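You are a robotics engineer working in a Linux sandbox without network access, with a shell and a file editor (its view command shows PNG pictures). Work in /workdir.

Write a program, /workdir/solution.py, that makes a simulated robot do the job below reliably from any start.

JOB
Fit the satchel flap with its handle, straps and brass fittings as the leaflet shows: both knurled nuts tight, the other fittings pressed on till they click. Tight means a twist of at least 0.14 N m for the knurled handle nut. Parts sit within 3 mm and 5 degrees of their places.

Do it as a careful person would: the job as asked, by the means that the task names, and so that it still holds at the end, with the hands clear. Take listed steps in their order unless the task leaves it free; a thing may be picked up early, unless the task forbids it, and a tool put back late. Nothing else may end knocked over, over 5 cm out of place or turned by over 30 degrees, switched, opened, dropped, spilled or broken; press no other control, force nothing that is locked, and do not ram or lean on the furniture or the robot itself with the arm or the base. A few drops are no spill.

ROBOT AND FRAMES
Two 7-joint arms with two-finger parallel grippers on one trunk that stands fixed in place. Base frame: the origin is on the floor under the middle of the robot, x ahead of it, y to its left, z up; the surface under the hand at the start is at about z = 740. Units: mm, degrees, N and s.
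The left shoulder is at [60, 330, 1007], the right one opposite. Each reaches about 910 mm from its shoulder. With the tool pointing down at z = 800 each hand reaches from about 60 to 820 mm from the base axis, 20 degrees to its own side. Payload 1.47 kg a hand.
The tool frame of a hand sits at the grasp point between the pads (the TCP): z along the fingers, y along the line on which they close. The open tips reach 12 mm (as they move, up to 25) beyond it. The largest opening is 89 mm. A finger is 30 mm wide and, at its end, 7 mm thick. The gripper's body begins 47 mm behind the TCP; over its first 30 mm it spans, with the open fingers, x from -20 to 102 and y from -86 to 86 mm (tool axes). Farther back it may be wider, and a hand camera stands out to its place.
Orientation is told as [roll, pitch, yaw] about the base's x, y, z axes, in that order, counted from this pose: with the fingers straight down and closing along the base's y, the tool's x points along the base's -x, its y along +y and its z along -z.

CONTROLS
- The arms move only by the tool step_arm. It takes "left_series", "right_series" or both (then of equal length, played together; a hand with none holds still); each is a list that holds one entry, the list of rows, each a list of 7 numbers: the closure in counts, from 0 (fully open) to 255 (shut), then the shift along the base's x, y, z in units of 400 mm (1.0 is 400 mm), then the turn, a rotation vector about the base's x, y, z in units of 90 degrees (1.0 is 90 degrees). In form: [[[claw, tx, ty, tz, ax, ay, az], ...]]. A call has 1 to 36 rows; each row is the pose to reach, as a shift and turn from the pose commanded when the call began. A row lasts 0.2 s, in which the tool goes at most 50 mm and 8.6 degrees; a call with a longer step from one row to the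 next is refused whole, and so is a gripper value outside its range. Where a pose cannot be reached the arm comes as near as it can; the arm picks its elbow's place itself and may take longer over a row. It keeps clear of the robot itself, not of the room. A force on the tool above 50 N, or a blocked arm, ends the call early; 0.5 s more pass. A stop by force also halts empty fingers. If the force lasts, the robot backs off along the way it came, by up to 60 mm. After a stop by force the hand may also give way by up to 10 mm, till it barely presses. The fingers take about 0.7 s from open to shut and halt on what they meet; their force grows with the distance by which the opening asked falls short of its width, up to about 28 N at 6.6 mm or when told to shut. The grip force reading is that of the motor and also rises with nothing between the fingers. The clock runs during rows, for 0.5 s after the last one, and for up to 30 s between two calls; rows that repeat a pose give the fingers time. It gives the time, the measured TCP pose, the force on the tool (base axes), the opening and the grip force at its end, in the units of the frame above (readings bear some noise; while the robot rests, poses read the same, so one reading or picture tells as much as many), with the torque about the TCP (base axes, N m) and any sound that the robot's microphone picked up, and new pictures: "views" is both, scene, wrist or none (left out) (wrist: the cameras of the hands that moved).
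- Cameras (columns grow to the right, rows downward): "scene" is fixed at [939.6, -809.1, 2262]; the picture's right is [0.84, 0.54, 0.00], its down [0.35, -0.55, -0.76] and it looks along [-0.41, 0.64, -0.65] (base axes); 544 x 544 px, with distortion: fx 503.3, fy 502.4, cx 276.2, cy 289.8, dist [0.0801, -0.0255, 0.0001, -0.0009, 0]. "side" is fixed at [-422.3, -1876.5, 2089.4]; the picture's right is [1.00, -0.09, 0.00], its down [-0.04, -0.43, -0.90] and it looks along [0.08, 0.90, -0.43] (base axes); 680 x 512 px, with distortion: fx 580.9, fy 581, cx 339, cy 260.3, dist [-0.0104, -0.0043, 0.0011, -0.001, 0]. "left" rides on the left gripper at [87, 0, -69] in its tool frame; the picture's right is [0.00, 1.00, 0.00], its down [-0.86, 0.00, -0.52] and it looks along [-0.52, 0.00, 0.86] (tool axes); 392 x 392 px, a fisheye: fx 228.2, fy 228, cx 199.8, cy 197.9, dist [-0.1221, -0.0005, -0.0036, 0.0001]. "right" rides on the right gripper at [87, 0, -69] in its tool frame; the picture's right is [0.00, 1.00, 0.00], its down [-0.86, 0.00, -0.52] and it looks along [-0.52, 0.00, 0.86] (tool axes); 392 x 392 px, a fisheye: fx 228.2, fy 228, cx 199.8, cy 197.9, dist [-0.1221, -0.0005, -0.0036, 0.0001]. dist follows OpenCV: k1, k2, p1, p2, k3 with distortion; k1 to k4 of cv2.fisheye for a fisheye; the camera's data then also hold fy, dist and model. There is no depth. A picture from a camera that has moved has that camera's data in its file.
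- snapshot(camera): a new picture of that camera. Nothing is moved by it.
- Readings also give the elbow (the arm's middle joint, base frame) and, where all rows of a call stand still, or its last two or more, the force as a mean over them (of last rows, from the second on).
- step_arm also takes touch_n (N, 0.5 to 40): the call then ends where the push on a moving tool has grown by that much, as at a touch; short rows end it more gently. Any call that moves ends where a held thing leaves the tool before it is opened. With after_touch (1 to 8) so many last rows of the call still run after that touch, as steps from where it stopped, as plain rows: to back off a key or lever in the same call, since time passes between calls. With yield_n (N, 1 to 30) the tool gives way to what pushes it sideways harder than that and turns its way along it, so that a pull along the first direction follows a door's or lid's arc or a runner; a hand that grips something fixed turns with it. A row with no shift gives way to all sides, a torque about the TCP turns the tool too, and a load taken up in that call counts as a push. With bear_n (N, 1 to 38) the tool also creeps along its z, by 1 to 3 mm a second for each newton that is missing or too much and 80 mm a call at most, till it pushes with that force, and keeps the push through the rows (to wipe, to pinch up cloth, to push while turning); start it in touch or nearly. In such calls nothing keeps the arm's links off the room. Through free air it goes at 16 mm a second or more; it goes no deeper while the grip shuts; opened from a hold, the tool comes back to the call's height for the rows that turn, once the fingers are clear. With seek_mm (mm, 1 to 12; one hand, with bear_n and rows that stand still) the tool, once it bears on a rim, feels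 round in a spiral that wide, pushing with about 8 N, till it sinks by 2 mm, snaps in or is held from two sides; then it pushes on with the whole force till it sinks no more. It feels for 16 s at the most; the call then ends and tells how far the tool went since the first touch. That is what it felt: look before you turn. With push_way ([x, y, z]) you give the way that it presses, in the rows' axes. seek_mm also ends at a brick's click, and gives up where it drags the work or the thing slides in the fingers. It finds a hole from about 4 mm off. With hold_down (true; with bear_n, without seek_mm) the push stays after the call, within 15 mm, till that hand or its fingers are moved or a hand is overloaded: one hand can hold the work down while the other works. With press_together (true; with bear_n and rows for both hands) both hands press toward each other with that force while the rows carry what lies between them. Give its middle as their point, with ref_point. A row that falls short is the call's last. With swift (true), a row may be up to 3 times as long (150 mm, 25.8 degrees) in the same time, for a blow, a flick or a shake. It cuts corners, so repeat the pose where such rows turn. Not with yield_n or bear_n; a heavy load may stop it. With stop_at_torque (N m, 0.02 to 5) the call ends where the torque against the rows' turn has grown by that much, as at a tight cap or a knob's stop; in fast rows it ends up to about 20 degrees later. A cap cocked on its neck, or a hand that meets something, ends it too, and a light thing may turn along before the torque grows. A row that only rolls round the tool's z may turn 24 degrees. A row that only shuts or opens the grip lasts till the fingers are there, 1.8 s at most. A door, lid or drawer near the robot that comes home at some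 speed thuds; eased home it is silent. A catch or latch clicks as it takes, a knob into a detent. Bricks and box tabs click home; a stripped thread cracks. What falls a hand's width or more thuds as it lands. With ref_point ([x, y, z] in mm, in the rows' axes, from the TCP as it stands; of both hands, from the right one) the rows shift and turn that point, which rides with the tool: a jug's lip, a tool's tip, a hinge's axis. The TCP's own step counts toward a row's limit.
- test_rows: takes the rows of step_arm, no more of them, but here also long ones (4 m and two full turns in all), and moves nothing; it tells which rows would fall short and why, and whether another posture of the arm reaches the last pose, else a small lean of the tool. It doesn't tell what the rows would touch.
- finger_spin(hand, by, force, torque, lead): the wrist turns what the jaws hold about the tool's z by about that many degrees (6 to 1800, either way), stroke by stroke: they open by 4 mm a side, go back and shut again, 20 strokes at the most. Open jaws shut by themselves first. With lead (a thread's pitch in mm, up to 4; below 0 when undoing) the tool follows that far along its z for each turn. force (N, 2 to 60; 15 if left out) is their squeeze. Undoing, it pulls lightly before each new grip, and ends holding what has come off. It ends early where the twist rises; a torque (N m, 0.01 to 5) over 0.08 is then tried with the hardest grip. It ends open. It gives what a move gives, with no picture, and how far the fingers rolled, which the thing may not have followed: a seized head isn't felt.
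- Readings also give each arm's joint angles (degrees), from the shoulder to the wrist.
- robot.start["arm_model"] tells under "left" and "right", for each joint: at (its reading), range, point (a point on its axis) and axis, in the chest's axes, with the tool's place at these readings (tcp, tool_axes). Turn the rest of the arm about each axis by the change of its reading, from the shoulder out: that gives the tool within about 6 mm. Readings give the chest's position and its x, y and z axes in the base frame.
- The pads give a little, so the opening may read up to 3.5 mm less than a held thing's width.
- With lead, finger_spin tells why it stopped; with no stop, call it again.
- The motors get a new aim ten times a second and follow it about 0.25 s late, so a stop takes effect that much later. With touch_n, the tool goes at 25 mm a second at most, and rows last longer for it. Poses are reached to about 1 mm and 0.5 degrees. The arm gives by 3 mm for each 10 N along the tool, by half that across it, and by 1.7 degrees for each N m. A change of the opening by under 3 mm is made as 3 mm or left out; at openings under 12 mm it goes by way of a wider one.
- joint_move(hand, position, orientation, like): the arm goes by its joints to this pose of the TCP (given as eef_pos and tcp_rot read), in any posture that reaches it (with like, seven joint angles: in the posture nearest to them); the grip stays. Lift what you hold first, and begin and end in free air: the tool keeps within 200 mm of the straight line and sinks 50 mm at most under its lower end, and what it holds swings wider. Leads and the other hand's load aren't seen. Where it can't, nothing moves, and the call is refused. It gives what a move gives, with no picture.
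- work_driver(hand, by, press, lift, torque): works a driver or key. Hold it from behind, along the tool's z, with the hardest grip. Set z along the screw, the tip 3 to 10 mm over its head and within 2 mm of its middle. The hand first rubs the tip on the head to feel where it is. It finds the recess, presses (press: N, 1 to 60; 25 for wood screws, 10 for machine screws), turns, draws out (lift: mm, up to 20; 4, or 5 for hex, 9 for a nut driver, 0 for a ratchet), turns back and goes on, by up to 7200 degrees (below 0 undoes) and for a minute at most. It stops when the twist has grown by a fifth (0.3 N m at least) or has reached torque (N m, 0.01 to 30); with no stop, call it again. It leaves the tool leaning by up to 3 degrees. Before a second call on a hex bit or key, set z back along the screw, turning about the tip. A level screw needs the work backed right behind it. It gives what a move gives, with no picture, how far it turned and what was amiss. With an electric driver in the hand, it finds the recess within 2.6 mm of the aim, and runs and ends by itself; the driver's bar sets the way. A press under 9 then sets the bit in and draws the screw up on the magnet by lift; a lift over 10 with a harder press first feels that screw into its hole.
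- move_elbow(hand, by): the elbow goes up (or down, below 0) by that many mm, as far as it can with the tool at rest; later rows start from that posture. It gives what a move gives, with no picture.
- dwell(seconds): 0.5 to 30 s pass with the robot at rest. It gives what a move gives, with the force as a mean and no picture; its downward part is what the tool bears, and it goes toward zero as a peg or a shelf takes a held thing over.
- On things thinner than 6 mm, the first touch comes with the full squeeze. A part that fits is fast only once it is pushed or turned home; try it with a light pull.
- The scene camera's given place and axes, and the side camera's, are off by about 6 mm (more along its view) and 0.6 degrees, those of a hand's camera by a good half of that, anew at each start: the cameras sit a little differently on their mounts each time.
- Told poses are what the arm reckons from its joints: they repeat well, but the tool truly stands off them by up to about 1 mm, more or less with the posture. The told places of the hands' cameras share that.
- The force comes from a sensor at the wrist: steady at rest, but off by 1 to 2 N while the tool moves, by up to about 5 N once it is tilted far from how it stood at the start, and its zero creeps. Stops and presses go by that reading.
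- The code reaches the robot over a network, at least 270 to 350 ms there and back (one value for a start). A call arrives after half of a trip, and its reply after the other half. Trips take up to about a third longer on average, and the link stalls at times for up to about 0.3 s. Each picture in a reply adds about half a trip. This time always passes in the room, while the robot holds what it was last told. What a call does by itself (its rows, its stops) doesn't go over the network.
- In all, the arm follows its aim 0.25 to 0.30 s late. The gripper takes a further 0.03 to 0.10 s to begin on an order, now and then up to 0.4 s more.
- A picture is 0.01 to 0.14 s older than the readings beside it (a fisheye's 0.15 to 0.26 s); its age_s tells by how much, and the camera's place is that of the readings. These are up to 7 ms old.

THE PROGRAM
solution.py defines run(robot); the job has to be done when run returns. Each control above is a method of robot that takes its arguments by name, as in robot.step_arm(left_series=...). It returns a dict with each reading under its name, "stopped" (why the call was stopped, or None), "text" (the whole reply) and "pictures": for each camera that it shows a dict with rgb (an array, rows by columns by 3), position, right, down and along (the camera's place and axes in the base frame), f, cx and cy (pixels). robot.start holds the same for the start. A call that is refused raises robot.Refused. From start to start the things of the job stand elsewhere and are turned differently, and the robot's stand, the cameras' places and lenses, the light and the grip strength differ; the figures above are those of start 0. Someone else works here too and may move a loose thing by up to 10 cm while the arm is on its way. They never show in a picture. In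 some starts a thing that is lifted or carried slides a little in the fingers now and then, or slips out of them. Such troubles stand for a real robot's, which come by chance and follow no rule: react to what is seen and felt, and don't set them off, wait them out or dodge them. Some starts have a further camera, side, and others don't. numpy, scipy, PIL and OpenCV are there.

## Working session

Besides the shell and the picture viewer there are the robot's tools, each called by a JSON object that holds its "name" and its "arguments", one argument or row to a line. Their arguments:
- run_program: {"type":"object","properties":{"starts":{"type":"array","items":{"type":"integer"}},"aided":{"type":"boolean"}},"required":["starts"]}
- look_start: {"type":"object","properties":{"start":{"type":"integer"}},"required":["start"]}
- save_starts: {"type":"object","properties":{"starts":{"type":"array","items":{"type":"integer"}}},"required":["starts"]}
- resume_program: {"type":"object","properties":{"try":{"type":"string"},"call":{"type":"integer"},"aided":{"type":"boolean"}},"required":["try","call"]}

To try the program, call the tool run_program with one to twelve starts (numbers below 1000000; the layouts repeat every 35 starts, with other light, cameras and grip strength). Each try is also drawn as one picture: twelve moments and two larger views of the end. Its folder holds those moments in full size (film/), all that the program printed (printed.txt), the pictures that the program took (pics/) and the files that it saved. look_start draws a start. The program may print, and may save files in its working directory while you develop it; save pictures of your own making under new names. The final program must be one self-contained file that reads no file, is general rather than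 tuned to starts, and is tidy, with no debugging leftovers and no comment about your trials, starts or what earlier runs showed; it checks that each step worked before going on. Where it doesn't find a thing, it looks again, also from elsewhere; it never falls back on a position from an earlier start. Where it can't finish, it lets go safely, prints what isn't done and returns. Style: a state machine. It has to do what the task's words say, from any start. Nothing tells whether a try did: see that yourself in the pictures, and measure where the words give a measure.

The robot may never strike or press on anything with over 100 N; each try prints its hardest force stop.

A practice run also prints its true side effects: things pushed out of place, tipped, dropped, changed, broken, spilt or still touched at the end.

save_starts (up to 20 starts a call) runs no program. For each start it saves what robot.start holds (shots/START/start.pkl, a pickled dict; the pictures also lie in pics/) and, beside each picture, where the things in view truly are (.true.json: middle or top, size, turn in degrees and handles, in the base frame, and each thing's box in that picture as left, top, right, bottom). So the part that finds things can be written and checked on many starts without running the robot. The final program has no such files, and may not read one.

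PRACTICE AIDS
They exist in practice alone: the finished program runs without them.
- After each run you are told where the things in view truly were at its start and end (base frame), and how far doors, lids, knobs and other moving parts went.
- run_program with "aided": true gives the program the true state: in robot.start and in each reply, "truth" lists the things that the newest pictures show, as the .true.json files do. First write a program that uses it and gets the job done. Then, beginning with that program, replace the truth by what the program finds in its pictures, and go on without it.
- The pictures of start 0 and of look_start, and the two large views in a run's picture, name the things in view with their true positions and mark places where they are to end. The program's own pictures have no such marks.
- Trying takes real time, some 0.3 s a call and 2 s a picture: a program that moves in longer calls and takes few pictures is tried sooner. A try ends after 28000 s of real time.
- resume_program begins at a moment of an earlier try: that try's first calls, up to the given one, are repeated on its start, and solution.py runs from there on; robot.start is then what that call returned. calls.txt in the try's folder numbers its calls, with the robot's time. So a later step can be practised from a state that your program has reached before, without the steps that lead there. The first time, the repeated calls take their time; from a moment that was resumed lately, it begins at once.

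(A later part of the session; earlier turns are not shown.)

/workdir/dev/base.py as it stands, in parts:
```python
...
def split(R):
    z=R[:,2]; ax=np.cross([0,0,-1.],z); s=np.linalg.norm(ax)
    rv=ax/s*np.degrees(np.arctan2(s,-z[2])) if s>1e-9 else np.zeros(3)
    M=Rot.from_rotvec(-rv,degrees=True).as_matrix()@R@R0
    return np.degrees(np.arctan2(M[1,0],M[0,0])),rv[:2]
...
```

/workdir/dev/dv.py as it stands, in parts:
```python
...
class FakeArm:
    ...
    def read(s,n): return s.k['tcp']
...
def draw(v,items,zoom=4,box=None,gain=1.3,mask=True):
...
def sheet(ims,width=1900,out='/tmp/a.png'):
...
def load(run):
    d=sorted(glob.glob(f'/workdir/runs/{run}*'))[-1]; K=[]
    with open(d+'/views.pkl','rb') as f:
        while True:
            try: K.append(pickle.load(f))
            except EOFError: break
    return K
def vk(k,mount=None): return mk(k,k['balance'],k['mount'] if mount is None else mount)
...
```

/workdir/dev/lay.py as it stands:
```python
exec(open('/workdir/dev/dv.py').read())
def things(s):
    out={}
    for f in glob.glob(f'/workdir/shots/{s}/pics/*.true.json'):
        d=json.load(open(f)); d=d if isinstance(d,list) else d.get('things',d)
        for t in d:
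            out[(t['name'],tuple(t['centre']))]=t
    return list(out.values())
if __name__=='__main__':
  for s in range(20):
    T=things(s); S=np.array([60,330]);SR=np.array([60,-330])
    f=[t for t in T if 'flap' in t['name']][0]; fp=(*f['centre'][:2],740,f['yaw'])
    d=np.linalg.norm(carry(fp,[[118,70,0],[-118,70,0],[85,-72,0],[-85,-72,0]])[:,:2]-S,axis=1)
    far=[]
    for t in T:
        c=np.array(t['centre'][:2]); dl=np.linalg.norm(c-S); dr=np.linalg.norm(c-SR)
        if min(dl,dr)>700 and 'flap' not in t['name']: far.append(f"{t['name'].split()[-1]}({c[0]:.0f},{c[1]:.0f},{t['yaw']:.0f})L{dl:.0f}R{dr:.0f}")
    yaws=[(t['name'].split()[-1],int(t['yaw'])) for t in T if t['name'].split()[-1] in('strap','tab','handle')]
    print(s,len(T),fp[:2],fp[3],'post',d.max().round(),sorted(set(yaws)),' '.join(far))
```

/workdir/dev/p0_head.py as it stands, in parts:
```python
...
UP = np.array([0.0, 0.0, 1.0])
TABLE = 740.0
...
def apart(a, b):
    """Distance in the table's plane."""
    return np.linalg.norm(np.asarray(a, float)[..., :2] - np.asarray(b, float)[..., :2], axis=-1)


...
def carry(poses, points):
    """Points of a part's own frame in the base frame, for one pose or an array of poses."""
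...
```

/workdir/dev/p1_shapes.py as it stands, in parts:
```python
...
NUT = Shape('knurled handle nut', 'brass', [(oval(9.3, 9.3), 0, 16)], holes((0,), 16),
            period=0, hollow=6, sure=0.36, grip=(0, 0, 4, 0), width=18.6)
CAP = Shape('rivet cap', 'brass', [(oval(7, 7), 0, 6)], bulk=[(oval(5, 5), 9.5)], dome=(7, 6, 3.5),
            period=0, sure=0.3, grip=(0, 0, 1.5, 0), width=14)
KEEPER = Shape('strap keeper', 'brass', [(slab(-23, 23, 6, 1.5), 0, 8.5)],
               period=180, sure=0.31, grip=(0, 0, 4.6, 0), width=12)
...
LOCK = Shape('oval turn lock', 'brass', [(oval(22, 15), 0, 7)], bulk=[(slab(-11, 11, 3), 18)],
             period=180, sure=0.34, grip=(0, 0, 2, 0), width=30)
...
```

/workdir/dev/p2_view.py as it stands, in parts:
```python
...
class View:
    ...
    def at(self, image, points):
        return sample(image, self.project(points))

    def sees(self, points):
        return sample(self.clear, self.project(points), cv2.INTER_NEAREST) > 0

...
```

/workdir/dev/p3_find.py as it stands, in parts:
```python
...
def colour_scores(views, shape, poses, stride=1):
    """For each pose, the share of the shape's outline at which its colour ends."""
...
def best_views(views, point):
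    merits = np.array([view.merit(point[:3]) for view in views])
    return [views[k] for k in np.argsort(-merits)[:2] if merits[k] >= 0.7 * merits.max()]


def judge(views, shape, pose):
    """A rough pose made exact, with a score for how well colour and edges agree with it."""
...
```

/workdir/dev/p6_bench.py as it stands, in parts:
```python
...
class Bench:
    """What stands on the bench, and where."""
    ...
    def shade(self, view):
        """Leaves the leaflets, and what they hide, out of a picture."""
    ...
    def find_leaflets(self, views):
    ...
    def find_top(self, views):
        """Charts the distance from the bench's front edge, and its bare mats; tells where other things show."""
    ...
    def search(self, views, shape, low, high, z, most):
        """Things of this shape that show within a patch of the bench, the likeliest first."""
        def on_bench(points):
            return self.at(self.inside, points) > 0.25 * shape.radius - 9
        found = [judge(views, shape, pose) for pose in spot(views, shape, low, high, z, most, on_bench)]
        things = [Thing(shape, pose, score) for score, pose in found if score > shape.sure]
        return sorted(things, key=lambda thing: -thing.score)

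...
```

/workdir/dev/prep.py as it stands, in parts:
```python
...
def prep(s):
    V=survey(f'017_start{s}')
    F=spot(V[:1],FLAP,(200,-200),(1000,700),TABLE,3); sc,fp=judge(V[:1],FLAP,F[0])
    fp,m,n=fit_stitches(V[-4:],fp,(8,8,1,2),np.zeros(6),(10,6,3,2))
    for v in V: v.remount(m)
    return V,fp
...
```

```bash
cd /workdir/runs; for d in 027_start5 027_start4; do echo == $d; cat $d/printed.txt | tail -20; ls $d | head -30; done; cd 027_start5; tail -n +15 log.txt | grep -v -E '^(CHOOSE|PICK|VERIFY|LAY|stroke)' | sed 's/ real [0-9]*//; s/  */ /g' | cut -c1-220
```

```text
== 027_start5
pick: the fingers met something above the ring tab
pick: the fingers met something above the ring tab
pick: the fingers met something above the ring tab
not done: ring tab
not done: ring tab
not done: rolled handle
not done: knurled handle nut
not done: knurled handle nut
not done: pointed strap
not done: pointed strap
not done: rivet cap
not done: rivet cap
not done: rivet cap
not done: rivet cap
not done: rivet cap
not done: rivet cap
not done: strap keeper
not done: strap keeper
not done: name card frame
not done: oval turn lock
calls.txt
chart0.npz
chart1.npz
chart2.npz
chart3.npz
chart4.npz
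chart5.npz
chart6.npz
film
film.png
joints.txt
log.txt
pics
printed.txt
snaps.pkl
solution.py
views.pkl
== 027_start4
align: stopped in row 5 (left hand): the held thing left the tool; the commanded pose is now the measured one
find: the rivet cap does not stay where it is seen
find: the rivet cap does not stay where it is seen
find: the rivet cap does not stay where it is seen
find: the rivet cap does not stay where it is seen
not done: rivet cap
not done: strap keeper
not done: strap keeper
not done: name card frame
not done: oval turn lock
calls.txt
chart0.npz
chart1.npz
chart2.npz
chart3.npz
chart4.npz
chart5.npz
chart6.npz
film
film.png
joints.txt
log.txt
pics
printed.txt
snaps.pkl
solution.py
views.pkl
 view 11
LIST_PARTS call 14 t 52 
 parts bar(511,533,754):0.30 handle(377,320,740):0.43 strap(538,651,754):0.36 strap(529,591,754):0.30 tab(612,69,754):0.44 tab(625,10,754):0.41 frame(709,-149,740):0.54 lock(341,91,740):0.52 keeper(456,-136,740):0.55 kee
FIND call 14 t 52 handle bar
 view 12 true [-0.1 0.7] z 754.0 754.0 yaw -11.0 168.9 tilt 0
 move 1 left 180 0 [616. 280. 745. 452.] [511.5 533.7 754. 168.9] J [ -2. 16. -23.]
ALIGN call 19 t 99 handle bar
 view 13 true [-0.4 -0.1] z 772.0 771.9 yaw -88.0 92.3 tilt 0
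held handle bar [ 0. -0.1 0. 0.15] 0.44
lower [ 0.1 0.1 -0.1 0.2 -0. ] [-0.9 -0.3 2.6]
 view 14 true [-0.4 -0.1] z 745.0 744.9 yaw -88.0 92.4 tilt 0
verify handle bar [-0.3 0.1 0. 0.2] 0.44
FIND call 25 t 114 ring tab
 view 15 true [-1.3 -0.3] z 754.0 754.0 yaw 12.0 13.5 tilt 0
 move 1 left 0 0 [621. 165. 749. 272.] [611.6 69.3 754. 12.4] J [ 37. 33. -13.]
ALIGN call 28 t 124 ring tab
 ! 29 ['stopped in row 13 (left hand): the held thing left the tool; the commanded pose is now the measured one']
 TROUBLE Trouble('stopped in row 13 (left hand): the held thing left the tool; the commanded pose is now the measured one')
RECOVER call 29 t 128 ring tab
FIND call 31 t 131 ring tab
 view 16 true [ -1. -15.5] z 736.0 740.0 yaw -49.0 -66.3 tilt 12
 view 17 true [-1.3 -0.2] z 736.0 745.0 yaw -49.0 -48.8 tilt 12
 move 159 left 0 10 [621. 165. 749. 272.] [619.3 127.8 740. -48.2] J [16. 25. 2.]
 TROUBLE Trouble('the fingers met something above the ring tab')
RECOVER call 34 t 141 ring tab
FIND call 35 t 142 ring tab
 view 18 true [-0.3 -1.8] z 736.0 740.0 yaw -49.0 -48.2 tilt 12
 move 313 left 180 10 [621. 165. 749. 272.] [622.5 124. 740. -48.5] J [ 50. 46. -40.]
 TROUBLE Trouble('the fingers met something above the ring tab')
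RECOVER call 38 t 154 ring tab
FIND call 39 t 156 ring tab
 view 19 true [-3.5 2. ] z 736.0 740.0 yaw -49.0 -48.5 tilt 12
 move 149 left 0 10 [621. 165. 749. 272.] [619. 127.1 740. -48.6] J [16. 26. 2.]
 TROUBLE Trouble('the fingers met something above the ring tab')
RECOVER call 42 t 167 ring tab
FINISH call 42 t 167 ring tab
END 43 171.3 134 todo 17
```

```bash
cd /workdir/runs/027_start4; tail -n +15 log.txt | grep -v -E '^(CHOOSE|PICK|VERIFY|LAY|stroke)' | sed 's/ real [0-9]*//; s/  */ /g' | cut -c1-220 | tail -90
```

```text
SNAP call 254 t 629 rivet cap
lower [-0.1 -0.7 1.3 0. -0. ] [-0.9 -0.9 0.8]
 bear 7 [691.7 390.6 783.1 88.8 15. ] [-1.6 -1.3 7. ] False
 ! 258 ['heard: snap']
 bear 14 [691.7 390.1 782. 88.9 14.9] [-4. -1.7 14.7] True
 bear 1 [691.5 390.5 782. 88.7 14.9] [-0.3 -1.8 0.8] False
press True [-0.4 -0.7 0. 0. -0.1] [-0.3 -1.8 0.8]
 view 43 true [-0.4 2.3] z 753.0 753.0 yaw -157.0 88.7 tilt 0
verify rivet cap [-0.7 -0.5 0. 0. ] 0.6
FIND call 262 t 644 rivet cap
 view 44 true [ 0.3 -0.1] z 740.0 740.0 yaw 21.0 0.0 tilt 0
 move 5 left 330.0 0 [622. 186. 749. 374.] [520.8 54.3 740. 0. ] J [19. 24. 12.]
ALIGN call 266 t 656 rivet cap
 view 45 true [1. 0.4] z 767.0 766.7 yaw 35.0 -16.3 tilt 1
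held rivet cap [-0.5 -0.34 0. 0. ] 0.6
SNAP call 267 t 660 rivet cap
lower [-0.6 0.2 5.8 -0.1 0.1] [-1.6 -0.1 1.1]
 bear 7 [620. 187.2 776.7 -16.3 0.1] [-5.3 1.2 7.6] False
 ! 271 ['heard: snap']
 bear 14 [619.7 186.9 775.6 -16.4 0.4] [-6.7 1.8 13.4] True
 bear 1 [621. 186.4 775.6 -16.4 0.2] [-1.3 0.1 0.1] False
press True [-0.6 -0.3 -0.4 -0.2 0.2] [-1.3 0.1 0.1]
 view 46 true [1.2 0.9] z 749.0 748.6 yaw 36.0 -16.4 tilt 0
verify rivet cap [-1.2 0. 0. 0. ] 0.57
FIND call 275 t 675 rivet cap
 view 47 true [-0.2 -0.1] z 740.0 740.0 yaw 94.0 0.0 tilt 0
 move 5 left 315.0 0 [586. 186. 749. 389.] [479.1 -38.5 740. 0. ] J [26. 28. 17.]
ALIGN call 278 t 684 rivet cap
 view 48 true [0.1 0.5] z 768.0 767.3 yaw 123.0 -15.9 tilt 0
held rivet cap [-0.66 -0.34 0. 0. ] 0.6
SNAP call 279 t 688 rivet cap
lower [ 0.7 0.5 6.6 -0.1 -0.2] [-0.8 0. 0.5]
 ! 282 ['heard: snap', 'stopped in row 6 (left hand): it sank and bears again, or is held from two sides; the commanded pose is now the measured one']
seek [-3.3 1.6 -0.3 -0.1 0.3] [-0.9 -0.4 1. ]
 bear 1 [583.2 188.1 775.5 -16. 0.2] [-2.1 0.1 3. ] False
press True [-3.3 1.6 -0.3 -0.1 0.2] [-2.1 0.1 3. ]
 view 49 true [1.4 1.1] z 749.0 748.7 yaw 123.0 -16.0 tilt 0
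verify rivet cap [-1.3 0.6 0. 0. ] 0.58
FIND call 286 t 704 rivet cap
 view 50 true [129.1 231.4] z 753.0 740.0 yaw -83.0 0.0 tilt 0
 move 5 left 315.0 0 [626. 357. 749. 404.] [555.3 -78.9 740. 0. ] J [29. 43. 15.]
ALIGN call 289 t 714 rivet cap
 view 51 true [65.4 31.9] z 753.0 766.9 yaw -157.0 -1.3 tilt 0
held rivet cap [-0.66 -0.22 0. 0. ] 0.57
SNAP call 290 t 719 rivet cap
lower [0.5 0.2 6.4 0. 0.3] [-0.7 0.1 0.5]
 bear 7 [627.2 357.4 781.6 -1.3 0.4] [-0.1 0.4 5.4] False
 bear 14 [625.3 357. 774.7 -1.2 0.2] [-3.2 0. 10.6] False
 bear 21 [625.7 356.8 774.6 -1.3 0.2] [-8.2 -0.6 23.4] False
 bear 1 [625.6 357.4 775.9 -1.3 -0.1] [-3.1 -1.1 1.2] False
press False [-1.2 0.2 0.4 0. -0.1] [-3.1 -1.1 1.2]
 ! 300 ['heard: snap']
 bear 14 [626.9 356.9 775.1 -1.2 0.8] [-2.3 -0.2 8.7] True
 bear 1 [627. 356.9 775. -1.2 0.4] [-0.9 -0.4 0.3] False
press again True [ 0.2 -0.3 -0.5 0.1 0.4] [-0.9 -0.4 0.3]
 view 52 true [67.2 31.8] z 753.0 749.4 yaw -157.0 -1.3 tilt 0
verify rivet cap [-1.7 -0.2 0. 0. ] 0.57
FIND call 304 t 744 rivet cap
 view 53 true [-126.6 445.2] z 740.0 740.0 yaw 177.0 0.0 tilt 0
 view 54 true [-116.1 408.4] z 740.0 740.0 yaw 177.0 0.0 tilt 0
 view 55 true [-133.2 418.2] z 740.0 740.0 yaw 177.0 0.0 tilt 0
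 view 56 true [-131.7 438.8] z 740.0 740.0 yaw 177.0 0.0 tilt 0
 TROUBLE Trouble('the rivet cap does not stay where it is seen')
RECOVER call 309 t 760 rivet cap
FIND call 310 t 762 rivet cap
 view 57 true [-126.9 410.4] z 740.0 740.0 yaw 177.0 0.0 tilt 0
 view 58 true [-131.8 440.3] z 740.0 740.0 yaw 177.0 0.0 tilt 0
 view 59 true [-129.5 410. ] z 740.0 740.0 yaw 177.0 0.0 tilt 0
 view 60 true [-129.5 410. ] z 740.0 740.0 yaw 177.0 0.0 tilt 0
 view 61 true [-119.6 425.1] z 740.0 740.0 yaw 177.0 0.0 tilt 0
 TROUBLE Trouble('the rivet cap does not stay where it is seen')
RECOVER call 315 t 777 rivet cap
FIND call 316 t 779 rivet cap
 view 62 true [-134.1 413.4] z 740.0 740.0 yaw 177.0 0.0 tilt 0
 view 63 true [-134.1 413.4] z 740.0 740.0 yaw 177.0 0.0 tilt 0
 view 64 true [-118.7 421.9] z 740.0 740.0 yaw 177.0 0.0 tilt 0
 view 65 true [-131.7 412.6] z 740.0 740.0 yaw 177.0 0.0 tilt 0
 view 66 true [-131.7 412.6] z 740.0 740.0 yaw 177.0 0.0 tilt 0
 view 67 true [-120.1 422.2] z 740.0 740.0 yaw 177.0 0.0 tilt 0
 TROUBLE Trouble('the rivet cap does not stay where it is seen')
RECOVER call 322 t 799 rivet cap
FIND call 323 t 800 rivet cap
 view 68 true [-133.9 412.9] z 740.0 740.0 yaw 177.0 0.0 tilt 0
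 view 69 true [-131.3 440. ] z 740.0 740.0 yaw 177.0 0.0 tilt 0
 view 70 true [-113.1 411.2] z 740.0 740.0 yaw 177.0 0.0 tilt 0
 view 71 true [-134.4 416.2] z 740.0 740.0 yaw 177.0 0.0 tilt 0
 TROUBLE Trouble('the rivet cap does not stay where it is seen')
RECOVER call 327 t 812 rivet cap
FINISH call 327 t 812 rivet cap
END 328 817.2 814 todo 5
```

```bash
cd /workdir; cat dev/dv.py dev/prep.py dev/x2.py; cat shots/5/*.true.json 2>/dev/null | head -c 1500; ls shots/5 shots/5/pics
```

```text
import sys; sys.path.insert(0,"/workdir/dev")
import glob,json,pickle,time
import numpy as np
from PIL import Image
np.set_printoptions(suppress=True,linewidth=170,precision=2)
exec(''.join(open(f).read() for f in sorted(glob.glob('/workdir/dev/p[0-9]_*.py'))))
class FakeArm:
    def __init__(s,k,balance,mount):
        s.k=k; s.axes=k['axes']; s.opening=k['opening']; s.balance=balance; s.mount=np.array(mount,float)
        x=s.axes[:,0]; s.stance=np.r_[k['tcp'],bearing(x),np.degrees(np.arcsin(x[2]))]
    def read(s,n): return s.k['tcp']
def mk(k,balance,mount=np.zeros(6)): return View(k['pic'],FakeArm(k,balance,mount))
def survey(run):
    K=pickle.load(open(f'/workdir/runs/{run}/survey.pkl','rb')); b=white_balance(K[0]['pic']['rgb'])
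    return [mk(k,b) for k in K[2:]]
def draw(v,items,zoom=4,box=None,gain=1.3,mask=True):
    im=np.clip(v.rgb*gain,0,255)
    if mask: im[v.clear==0]+=np.array([0,30,60])
    im=cv2.resize(np.clip(im,0,255).astype(np.uint8),None,fx=zoom,fy=zoom,interpolation=cv2.INTER_CUBIC)
    al=[]
    for sh,pose in items:
        P=sh.edges(local(pose,v.eye))[0] if sh.rims else sh.probes[:,:2].reshape(-1,3)
        uv=(v.project(carry(pose,P))+.5)*zoom-.5; al.append(uv)
        for u in uv: cv2.circle(im,(int(round(u[0]*8)),int(round(u[1]*8))),6,(0,255,255),-1,cv2.LINE_AA,3)
    if isinstance(box,str):
        al=np.vstack(al); a=np.clip(al.min(0)-8*zoom,0,None).astype(int); b=(al.max(0)+8*zoom).astype(int); im=im[a[1]:b[1],a[0]:b[0]]
    elif box is not None: im=im[box[1]*zoom:box[3]*zoom,box[0]*zoom:box[2]*zoom]
    return im
def sheet(ims,width=1900,out='/tmp/a.png'):
    rows=[[]];w=0
    for i in ims:
        if i.size==0: continue
        if i.shape[1]>width: i=i[:,:width]
        if w+i.shape[1]>width: rows.append([]);w=0
        rows[-1].append(i);w+=i.shape[1]+3
    o=[]
    for r in rows:
        H=max(i.shape[0] for i in r); a=np.hstack([np.pad(i,((0,H-i.shape[0]+3),(0,3),(0,0))) for i in r]); o.append(a)
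    W=max(a.shape[1] for a in o)
    Image.fromarray(np.vstack([np.pad(a,((0,0),(0,W-a.shape[1]),(0,0))) for a in o])).save(out)
def load(run):
    d=sorted(glob.glob(f'/workdir/runs/{run}*'))[-1]; K=[]
    with open(d+'/views.pkl','rb') as f:
        while True:
            try: K.append(pickle.load(f))
            except EOFError: break
    return K
def vk(k,mount=None): return mk(k,k['balance'],k['mount'] if mount is None else mount)
SH={s.name:s for s in LARGEST_FIRST}
exec(open('/workdir/dev/dv.py').read())
from lay import things
def prep(s):
    V=survey(f'017_start{s}')
    F=spot(V[:1],FLAP,(200,-200),(1000,700),TABLE,3); sc,fp=judge(V[:1],FLAP,F[0])
    fp,m,n=fit_stitches(V[-4:],fp,(8,8,1,2),np.zeros(6),(10,6,3,2))
    for v in V: v.remount(m)
    return V,fp
if __name__=='__main__':
  ims=[]
  for s in (1,7,9,10,11):
    V,fp=prep(s)
    P=grid(fp[:2]+(-340,-700),fp[:2]+(360,480),1.3,748.)
    best=np.zeros(P.shape[:2]); im=np.zeros(P.shape[:2]+(3,))
    for v in V[:9]:
        m=v.merit(P); im=np.where((m>best)[...,None],v.at(v.rgb,P),im); best=np.maximum(best,m)
    ims.append(np.clip(im[::-1,::-1]*1.3,0,255).astype(np.uint8))
  sheet(ims)
def experiment(j):
    arm = j.arm; arm.grip(0)
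    for xy, swing in (((470, 278), 0), ((610, 278), -80), ((690, 120), 0)):
        way = arm.outward(np.r_[xy, 0]); st = np.r_[xy, 745 + 24.6, way + swing, 0]; out = heading(way)
        j.travel(st); arm.follow(raised(st, -8), step=2.5, touch_n=2); st[2] = arm.stance[2]; note('at', xy, st)
        def show(*a):
            d = (arm.stance - st)[:3]; F = arm.read('ft_force')
            note(*a, 'rad', round(d @ out, 1), 'tan', round(d @ np.cross(UP, out), 1), 'z', round(d[2], 1), 'Frad', round(F @ out, 1), 'Ftan', round(F @ np.cross(UP, out), 1), 'Fz', F[2], 'rot', rotvec_of(arm.axes @ tool_axes(st).T).round(1))
        for slant in (0, 0.5, 1.0):
            arm.go(raised(st, 6)); arm.go(raised(st, 1.5)); show('start', slant)
            for depth in (2, 4, 6):
                s = raised(st, -depth); s[:3] -= slant * depth * out
                arm.send(np.tile(np.r_[s[:3] - arm.aim, 0, 0, 0], (3, 1))); show('  rows', depth)
        for slant in (0, 0.5):
            arm.go(raised(st, 6)); arm.go(raised(st, 1.5))
            arm.bear(18, push_way=[float(v) for v in unit(-UP - slant * out)]); show('bear', slant)
        arm.go(raised(st, 6)); arm.go(raised(st, 1.5))
        arm.follow(raised(st, -9), step=1.5, touch_n=18); show('touch')
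        arm.go(raised(st, 20))
shots/5:
pics
start.pkl

shots/5/pics:
000_left.json
000_left.png
000_left.true.json
000_right.json
000_right.png
000_right.true.json
000_scene.json
000_scene.png
000_scene.true.json
000_side.json
000_side.png
000_side.true.json
```

```bash
cd /workdir; cat > /tmp/a.py <<'E'
exec(open('/workdir/dev/dv.py').read())
K=load('027_start4')
ims=[]
for i in (49,50,53,54,55,56):
    k=K[i]; v=vk(k); print(i,k['thing'],k['tcp'],[ (t['name'],np.round(t['centre']),t['tilt']) for t in k['truth'] if 'cap' in t['name']])
    ims.append(draw(v,[(CAP,k['thing'][1])],zoom=2,mask=False)[:640,80:700])
sheet(ims)
E
python3 /tmp/a.py; grep -n -i -B3 -A12 'left the tool' runs/027_start4/log.txt | sed 's/ real [0-9]*//; s/  */ /g' | cut -c1-200 | head -70; grep parts runs/027_start4/log.txt
```

```text
49 ('rivet cap', array([582.57, 187.93, 748.7 , -16.  ])) [585.7 186.6 835. ] [('rivet cap', array([691., 389., 758.]), 0), ('rivet cap', array([584., 189., 754.]), 0), ('rivet cap', array([621., 188., 754.]), 0), ('rivet cap', array([685., 153., 758.]), 0), ('rivet cap', array([381., 160., 745.]), 0)]
50 ('rivet cap', array([555.92, -78.45, 740.  ,   0.  ])) [555.5 -78.2 825.8] [('rivet cap', array([691., 389., 758.]), 0), ('rivet cap', array([584., 189., 754.]), 0), ('rivet cap', array([621., 188., 754.]), 0), ('rivet cap', array([685., 153., 758.]), 0), ('rivet cap', array([381., 160., 745.]), 0)]
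53 ('rivet cap', array([ 507.58, -285.23,  740.  ,    0.  ])) [ 500.7 -274.7  827.1] [('rivet cap', array([692., 389., 758.]), 0), ('rivet cap', array([584., 189., 754.]), 0), ('rivet cap', array([621., 188., 754.]), 0), ('rivet cap', array([685., 153., 758.]), 0), ('rivet cap', array([381., 160., 745.]), 0)]
54 ('rivet cap', array([ 497.12, -248.43,  740.  ,    0.  ])) [ 490.2 -236.8  826.8] [('rivet cap', array([692., 389., 758.]), 0), ('rivet cap', array([584., 189., 754.]), 0), ('rivet cap', array([621., 188., 754.]), 0), ('rivet cap', array([685., 153., 758.]), 0), ('rivet cap', array([381., 160., 745.]), 0)]
55 ('rivet cap', array([ 514.18, -258.23,  740.  ,    0.  ])) [ 505.4 -249.4  827.8] [('rivet cap', array([692., 389., 758.]), 0), ('rivet cap', array([584., 189., 754.]), 0), ('rivet cap', array([621., 188., 754.]), 0), ('rivet cap', array([685., 153., 758.]), 0), ('rivet cap', array([381., 160., 745.]), 0)]
56 ('rivet cap', array([ 512.66, -278.79,  740.  ,    0.  ])) [ 506.3 -267.8  827.7] [('rivet cap', array([692., 389., 758.]), 0), ('rivet cap', array([584., 189., 754.]), 0), ('rivet cap', array([621., 188., 754.]), 0), ('rivet cap', array([685., 153., 758.]), 0), ('rivet cap', array([381., 160., 745.]), 0)]
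75- move 0 left 315.0 0 [688. 184. 757. 330.] [413.4 -73.1 740. 0. ] J [55. 22. -7.]
76-PICK call 53 t 197 knurled handle nut
77-ALIGN call 55 t 202 knurled handle nut
78: ! 56 ['stopped in row 5 (left hand): the held thing left the tool; the commanded pose is now the measured one']
79: TROUBLE Trouble('stopped in row 5 (left hand): the held thing left the tool; the commanded pose is now the measured one')
80-RECOVER call 56 t 204 knurled handle nut
81-FIND call 58 t 207 knurled handle nut
82- view 25 true [-32.2 -27.8] z 740.0 740.0 yaw -25.0 -30.2 tilt 0
83- view 26 true [0.7 1.4] z 740.0 740.0 yaw -25.0 -30.2 tilt 0
84- move 0 left 345.0 0 [688. 184. 757. 300.] [416.1 -68.7 740. -30.2] J [53. 22. -5.]
85-PICK call 60 t 213 knurled handle nut
86-ALIGN call 62 t 218 knurled handle nut
87- view 27 true [-0.6 0. ] z 772.0 771.7 yaw 92.0 71.7 tilt 0
88-held knurled handle nut [-2.16 -0.1 0. 0. ] 0.75
89-SCREW call 63 t 223 knurled handle nut
90-lower [ 0.4 -0.4 6.2 -0.2 -0.1] [-0.1 -0.2 0.1]
91-stroke 169 [ 0.2 -0.5 -0.1] [ 0.01 0.04 -0.01] [687.3 185.9 792.3 -97.6 0.1] False
  parts bar(622,531,754):0.37 handle(438,311,740):0.48 strap(639,650,754):0.41 strap(634,591,754):0.38 tab(651,-16,754):0.50 tab(640,44,754):0.49 frame(742,-48,740):0.62 lock(413,-181,740):0.52 keeper(540,-2,740):0.61 keeper(664,-145,740):0.46 nut(414,-73,740):0.64 nut(489,-200,740):0.59 cap(480,-39,740):0.52 cap(430,63,740):0.51 cap(556,-78,740):0.49 cap(508,-285,740):0.46 cap(522,54,740):0.46 cap(373,379,740):0.41 [620.2 267.5 740.9 269.4] [-3.94  0.62 -8.22 -0.38 -0.01 -0.29]
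```

View /tmp/a.png

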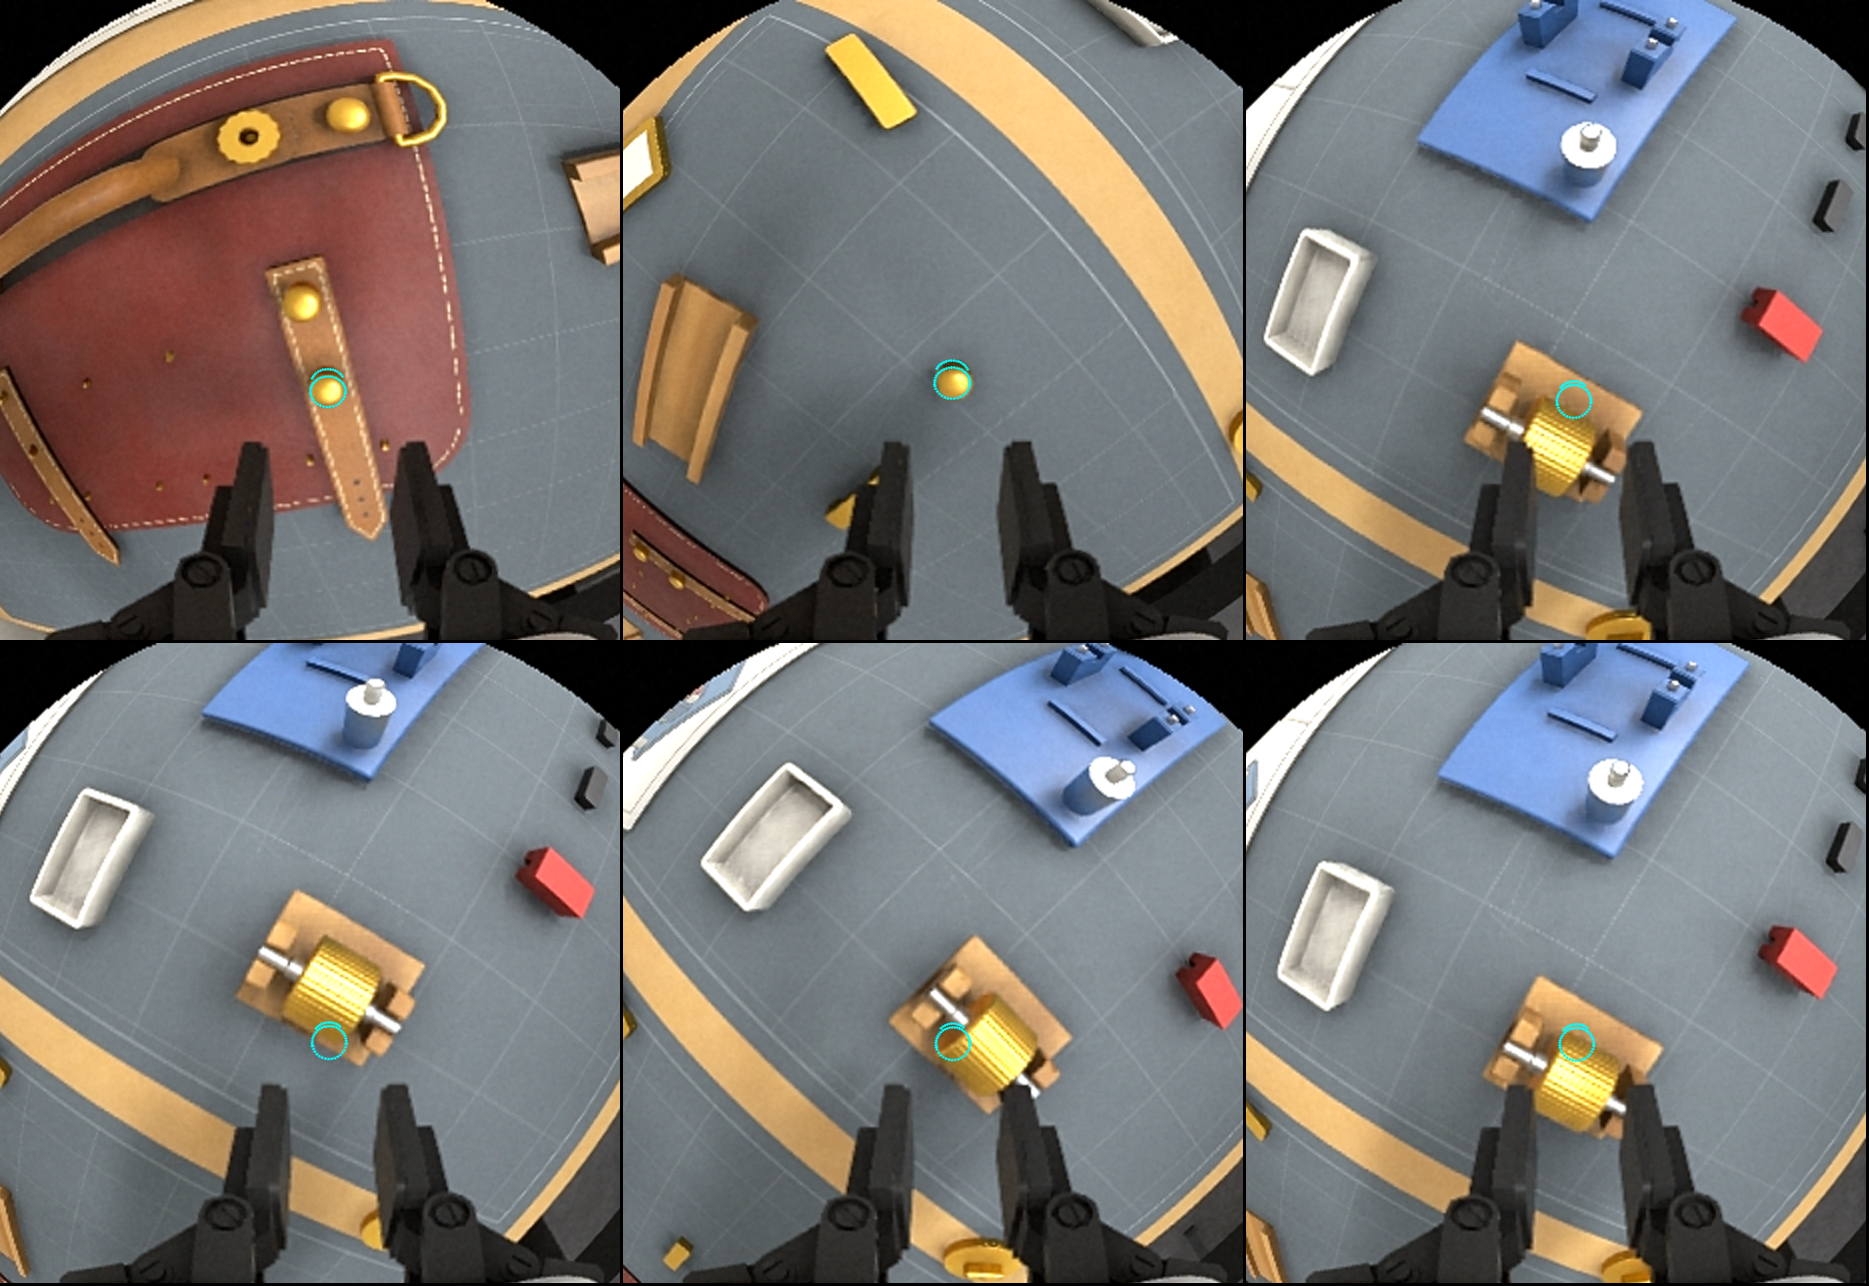

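```bash
cd /workdir; cat dev/lay.py | head -30; grep -E '^tight|^stroke' runs/027_start4/log.txt | sed 's/  */ /g' | awk '/tight/{print p2; print p; print} {p2=p; p=$0}' | cut -c1-200; cat > /tmp/a.py <<'E'
exec(open('/workdir/dev/dv.py').read())
from lay import things
for s in range(20):
    T=things(s); f=[t for t in T if t['name']=='satchel flap'][0]
    print(s,np.round(f['centre'][:2]),f['yaw'],end=' | ')
E
python3 /tmp/a.py
```

```text
exec(open('/workdir/dev/dv.py').read())
def things(s):
    out={}
    for f in glob.glob(f'/workdir/shots/{s}/pics/*.true.json'):
        d=json.load(open(f)); d=d if isinstance(d,list) else d.get('things',d)
        for t in d:
            out[(t['name'],tuple(t['centre']))]=t
    return list(out.values())
if __name__=='__main__':
  for s in range(20):
    T=things(s); S=np.array([60,330]);SR=np.array([60,-330])
    f=[t for t in T if 'flap' in t['name']][0]; fp=(*f['centre'][:2],740,f['yaw'])
    d=np.linalg.norm(carry(fp,[[118,70,0],[-118,70,0],[85,-72,0],[-85,-72,0]])[:,:2]-S,axis=1)
    far=[]
    for t in T:
        c=np.array(t['centre'][:2]); dl=np.linalg.norm(c-S); dr=np.linalg.norm(c-SR)
        if min(dl,dr)>700 and 'flap' not in t['name']: far.append(f"{t['name'].split()[-1]}({c[0]:.0f},{c[1]:.0f},{t['yaw']:.0f})L{dl:.0f}R{dr:.0f}")
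    yaws=[(t['name'].split()[-1],int(t['yaw'])) for t in T if t['name'].split()[-1] in('strap','tab','handle')]
    print(s,len(T),fp[:2],fp[3],'post',d.max().round(),sorted(set(yaws)),' '.join(far))
stroke 2208 [-0.7 0.1 0.4] [ 0.07 -0.07 0. ] [687.4 185.5 786.5 -97.9 -0.1] False
stroke 2324 [-0.6 -0.5 0.2] [-0.07 -0.01 -0.08] [687.4 185.4 785.8 -44.3 -0.1] True
tight stopped in row 12 (left hand): the torque grew by the amount asked; the commanded pose is now the measured one [ 0.09 -0.08 -0.02] 33
stroke 2043 [-0.3 0.1 0.9] [-0.01 -0.14 -0.04] [690.7 357. 787.6 -82.4 0.2] False
stroke 2157 [-1.2 0.2 0.8] [-0.08 -0.15 0.01] [691. 357.3 787.1 -27.3 0.1] True
tight stopped in row 7 (left hand): the torque grew by the amount asked; the commanded pose is now the measured one [-0.03 -0.08 -0.06] 17
0 [705. 327.] -92.0 | 1 [648. 294.] -91.0 | 2 [572. 201.] -82.0 | 3 [662. 236.] -93.0 | 4 [620. 268.] -91.0 | 5 [546. 278.] -88.0 | 6 [589. 268.] -90.0 | 7 [590. 276.] 90.0 | 8 [653. 233.] -94.0 | 9 [414. 229.] -84.0 | 10 [579. 222.] -90.0 | 11 [713. 347.] -91.0 | 12 [545. 197.] -99.0 | 13 [641. 277.] -78.0 | 14 [663. 241.] -86.0 | 15 [643. 236.] -92.0 | 16 [671. 287.] -96.0 | 17 [649. 210.] -89.0 | 18 [662. 231.] -90.0 | 19 [598. 273.] -97.0 | 
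```

```bash
cd /workdir; cat > dev/sv.py <<'E'
exec(open('/workdir/dev/prep.py').read().split("if __name__")[0])
def prep27(run):
    K=load(run); m=[k for k in K if k['state']=='find'][0]
    V=[vk(k,m['mount']) for k in K if k['state']=='survey']
    return V,m['flap']
def bench_for(s):
    V,fp=prep27(f'027_start{s}') if s in (4,5) else prep(s)
    if s not in (4,5): V=V[:-4]
    b=Bench(fp); b.find_leaflets(V); V=[b.shade(v) for v in V]; b.find_top(V)
    return V,b
E
cat > /tmp/a.py <<'E'
import sys; sys.path.insert(0,'/workdir/dev')
exec(open('/workdir/dev/sv.py').read())
for s in (4,5,1,7,9,10,11):
    V,b=bench_for(s); T=things(s); print('==',s,len(V))
    for shape in (CAP,NUT,KEEPER,LOCK):
        out=[]
        tr=[t for t in T if t['name']==shape.name]
        for th in b.search(V,shape,b.low+60,b.high-60,TABLE,33 if shape is CAP else 13):
            vs=best_views(V,th.pose); c=colour_scores(vs,shape,th.pose[None])[0]
            near=min(T,key=lambda t:apart(t['centre'],th.pose)); d=apart(near['centre'],th.pose)
            tag='*' if near['name']==shape.name and d<6 else near['name'].split()[-1] if d<25 else f'?({th.pose[0]:.0f},{th.pose[1]:.0f})'
            if tag in('*',) or tag[0]=='?': out.append(f"{tag}{th.score/c**.5:.2f}/{c:.2f}")
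        print(shape.name.split()[-1],len(tr),' '.join(out))
E
time python3 /tmp/a.py
```

```text
== 4 8
cap 5 *0.64/0.66 *0.63/0.65 ?(556,-78)0.64/0.58 *0.64/0.51 ?(508,-286)0.57/0.63 ?(511,-284)0.55/0.56 *0.68/0.37 *0.65/0.39 ?(513,-266)0.48/0.60 ?(513,-267)0.49/0.53
nut 2 *0.72/0.78 *0.70/0.71 ?(511,-265)0.45/0.78
keeper 2 *0.70/0.78 *0.69/0.44
lock 0 ?(413,-181)0.56/0.89
== 5 8
cap 5 ?(418,-87)0.62/0.58 *0.63/0.55 *0.62/0.55 *0.63/0.47 *0.64/0.39 ?(356,91)0.51/0.56
nut 2 *0.70/0.70 *0.66/0.71
keeper 2 *0.66/0.70 *0.52/0.75
lock 0 ?(341,91)0.63/0.69
== 1 9
cap 3 *0.63/0.62 *0.64/0.57 ?(630,45)0.63/0.55 *0.63/0.51 ?(626,114)0.61/0.54 ?(757,-52)0.62/0.40 ?(562,-287)0.52/0.34 ?(565,-267)0.45/0.45
nut 2 *0.66/0.71 *0.54/0.73
keeper 2 *0.66/0.71 *0.69/0.65
lock 1 *0.64/0.74
== 7 9
cap 4 *0.62/0.56 *0.55/0.62 ?(704,59)0.61/0.50 ?(641,86)0.61/0.46 *0.61/0.46 *0.59/0.48
nut 2 *0.66/0.66 *0.63/0.63
keeper 2 *0.62/0.73 *0.43/0.73
lock 1 *0.62/0.77
== 9 9
cap 5 *0.59/0.57 *0.54/0.61 *0.48/0.76 ?(535,-54)0.60/0.48 *0.59/0.48 *0.59/0.46 ?(363,-318)0.40/0.57
nut 2 *0.63/0.79 *0.65/0.67
keeper 2 *0.60/0.76 *0.60/0.73
lock 0 ?(470,-147)0.61/0.77
== 10 9
cap 3 ?(604,37)0.63/0.59 *0.63/0.57 ?(467,-38)0.63/0.55 ?(671,27)0.61/0.57 *0.62/0.55 *0.62/0.49
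nut 2 *0.68/0.74 *0.70/0.70
keeper 2 *0.66/0.77 *0.62/0.71
lock 1 *0.43/0.87
== 11 9
cap 4 *0.61/0.48 *0.61/0.44 *0.61/0.43 ?(653,-99)0.60/0.44 ?(813,-75)0.61/0.42 *0.60/0.41 ?(613,-218)0.40/0.67
nut 2 *0.62/0.72 *0.62/0.57
keeper 2 *0.62/0.65 *0.56/0.61
lock 1 *0.58/0.78
real	0m40.865s
user	0m42.733s
sys	0m0.884s
```

```bash
cd /workdir; cat > /tmp/a.py <<'E'
import sys; sys.path.insert(0,'/workdir/dev')
exec(open('/workdir/dev/sv.py').read())
def share(views,shape,pose,g=7):
    p,t,low,high=shape.rims[0]; ring=carry(pose,p+g*np.cross(t,UP)+high/2*UP)
    v=views[0]; seen=v.sees(ring)
    return (v.at(v.colours[shape.colour],ring)[:,0]*seen).sum()/max(seen.sum(),1)
for s in (4,5,1,7,9,10,11):
    V,b=bench_for(s); T=things(s); print('==',s,len(V))
    for shape in (CAP,NUT,KEEPER,LOCK):
        out=[]
        for th in b.search(V,shape,b.low+60,b.high-60,TABLE,33 if shape is CAP else 13):
            vs=best_views(V,th.pose)
            near=min(T,key=lambda t:apart(t['centre'],th.pose)); d=apart(near['centre'],th.pose)
            tag='*' if near['name']==shape.name and d<6 else near['name'].split()[-1][:3] if d<25 else f'?({th.pose[0]:.0f},{th.pose[1]:.0f})'
            out.append(f"{tag}{th.score:.2f}/{share(vs,shape,th.pose):.2f}")
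        print(shape.name.split()[-1],' '.join(out))
K=load('027_start4')
for i in range(53,62):
    k=K[i]; v=vk(k); sc,p=judge([v],CAP,K[i+1]['thing'][1]); print(round(sc,2),round(share([v],CAP,p),2),end=' | ')
E
time python3 /tmp/a.py
```

```text
== 4 8
cap nut0.58/0.01 *0.52/0.00 nut0.52/0.01 *0.51/0.00 ?(556,-78)0.49/0.00 *0.46/0.00 ?(508,-286)0.45/0.36 kee0.44/0.12 kee0.44/0.12 ?(511,-284)0.41/0.41 *0.41/0.00 *0.41/0.00 ?(513,-266)0.37/0.45 kee0.36/0.23 ?(513,-267)0.36/0.49 kee0.31/0.12
nut *0.64/0.00 *0.59/0.00 ?(511,-265)0.40/0.36
keeper *0.61/0.00 *0.46/0.00
lock ?(413,-181)0.53/0.00
== 5 8
cap nut0.53/0.01 nut0.51/0.02 ?(418,-87)0.47/0.00 *0.47/0.00 *0.46/0.00 *0.44/0.00 *0.40/0.00 kee0.39/0.11 ?(356,91)0.38/0.35 kee0.36/0.15 kee0.34/0.16 kee0.33/0.21
nut *0.58/0.00 *0.55/0.00
keeper *0.55/0.00 *0.45/0.00
lock ?(341,91)0.52/0.00
== 1 9
cap *0.50/0.00 nut0.48/0.08 *0.48/0.00 ?(630,45)0.47/0.00 *0.45/0.00 ?(626,114)0.45/0.00 kee0.44/0.12 nut0.41/0.22 kee0.39/0.12 ?(757,-52)0.39/0.00 kee0.38/0.12 kee0.36/0.12 kee0.35/0.24 kee0.31/0.18 ?(562,-287)0.31/0.36 ?(565,-267)0.30/0.50
nut *0.55/0.00 *0.46/0.01
keeper *0.56/0.00 *0.55/0.00
lock *0.55/0.00
== 7 9
cap nut0.55/0.00 nut0.48/0.00 *0.46/0.00 *0.43/0.00 ?(704,59)0.43/0.00 kee0.41/0.12 ?(641,86)0.41/0.00 *0.41/0.00 *0.41/0.00 kee0.37/0.12 kee0.34/0.20 kee0.32/0.25
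nut *0.54/0.00 *0.50/0.00
keeper *0.53/0.00 *0.36/0.00
lock *0.54/0.00
== 9 9
cap nut0.49/0.00 nut0.48/0.00 *0.45/0.00 *0.42/0.00 *0.42/0.00 ?(535,-54)0.42/0.00 kee0.41/0.14 *0.41/0.00 *0.40/0.00 kee0.39/0.13 kee0.37/0.14 kee0.35/0.12 kee0.32/0.28 ?(363,-318)0.30/0.38
nut *0.56/0.00 *0.53/0.00
keeper *0.53/0.00 *0.52/0.00
lock ?(470,-147)0.54/0.00
== 10 9
cap nut0.60/0.02 nut0.58/0.01 ?(604,37)0.48/0.00 *0.47/0.00 ?(467,-38)0.46/0.00 ?(671,27)0.46/0.00 *0.46/0.00 kee0.45/0.13 *0.44/0.00 kee0.41/0.11 kee0.40/0.14 kee0.38/0.12 kee0.34/0.18 kee0.32/0.26
nut *0.59/0.00 *0.58/0.00
keeper *0.58/0.00 *0.52/0.00
lock *0.40/0.00
== 11 9
cap nut0.50/0.00 *0.42/0.00 kee0.41/0.11 *0.40/0.00 kee0.40/0.11 *0.40/0.00 ?(653,-99)0.40/0.00 ?(813,-75)0.39/0.00 *0.38/0.00 nut0.37/0.15 kee0.34/0.12 kee0.33/0.11 ?(613,-218)0.33/0.44 kee0.33/0.20 kee0.32/0.18
nut *0.53/0.00 *0.47/0.00
keeper *0.50/0.00 *0.44/0.00
lock *0.51/0.00
0.43 0.38 | 0.36 0.37 | 0.17 0.37 | 0.39 0.56 | 0.32 0.32 | 0.39 0.54 | 0.2 0.33 | 0.35 0.33 | 0.37 0.38 | 
real	0m43.930s
user	0m45.985s
sys	0m0.879s
```

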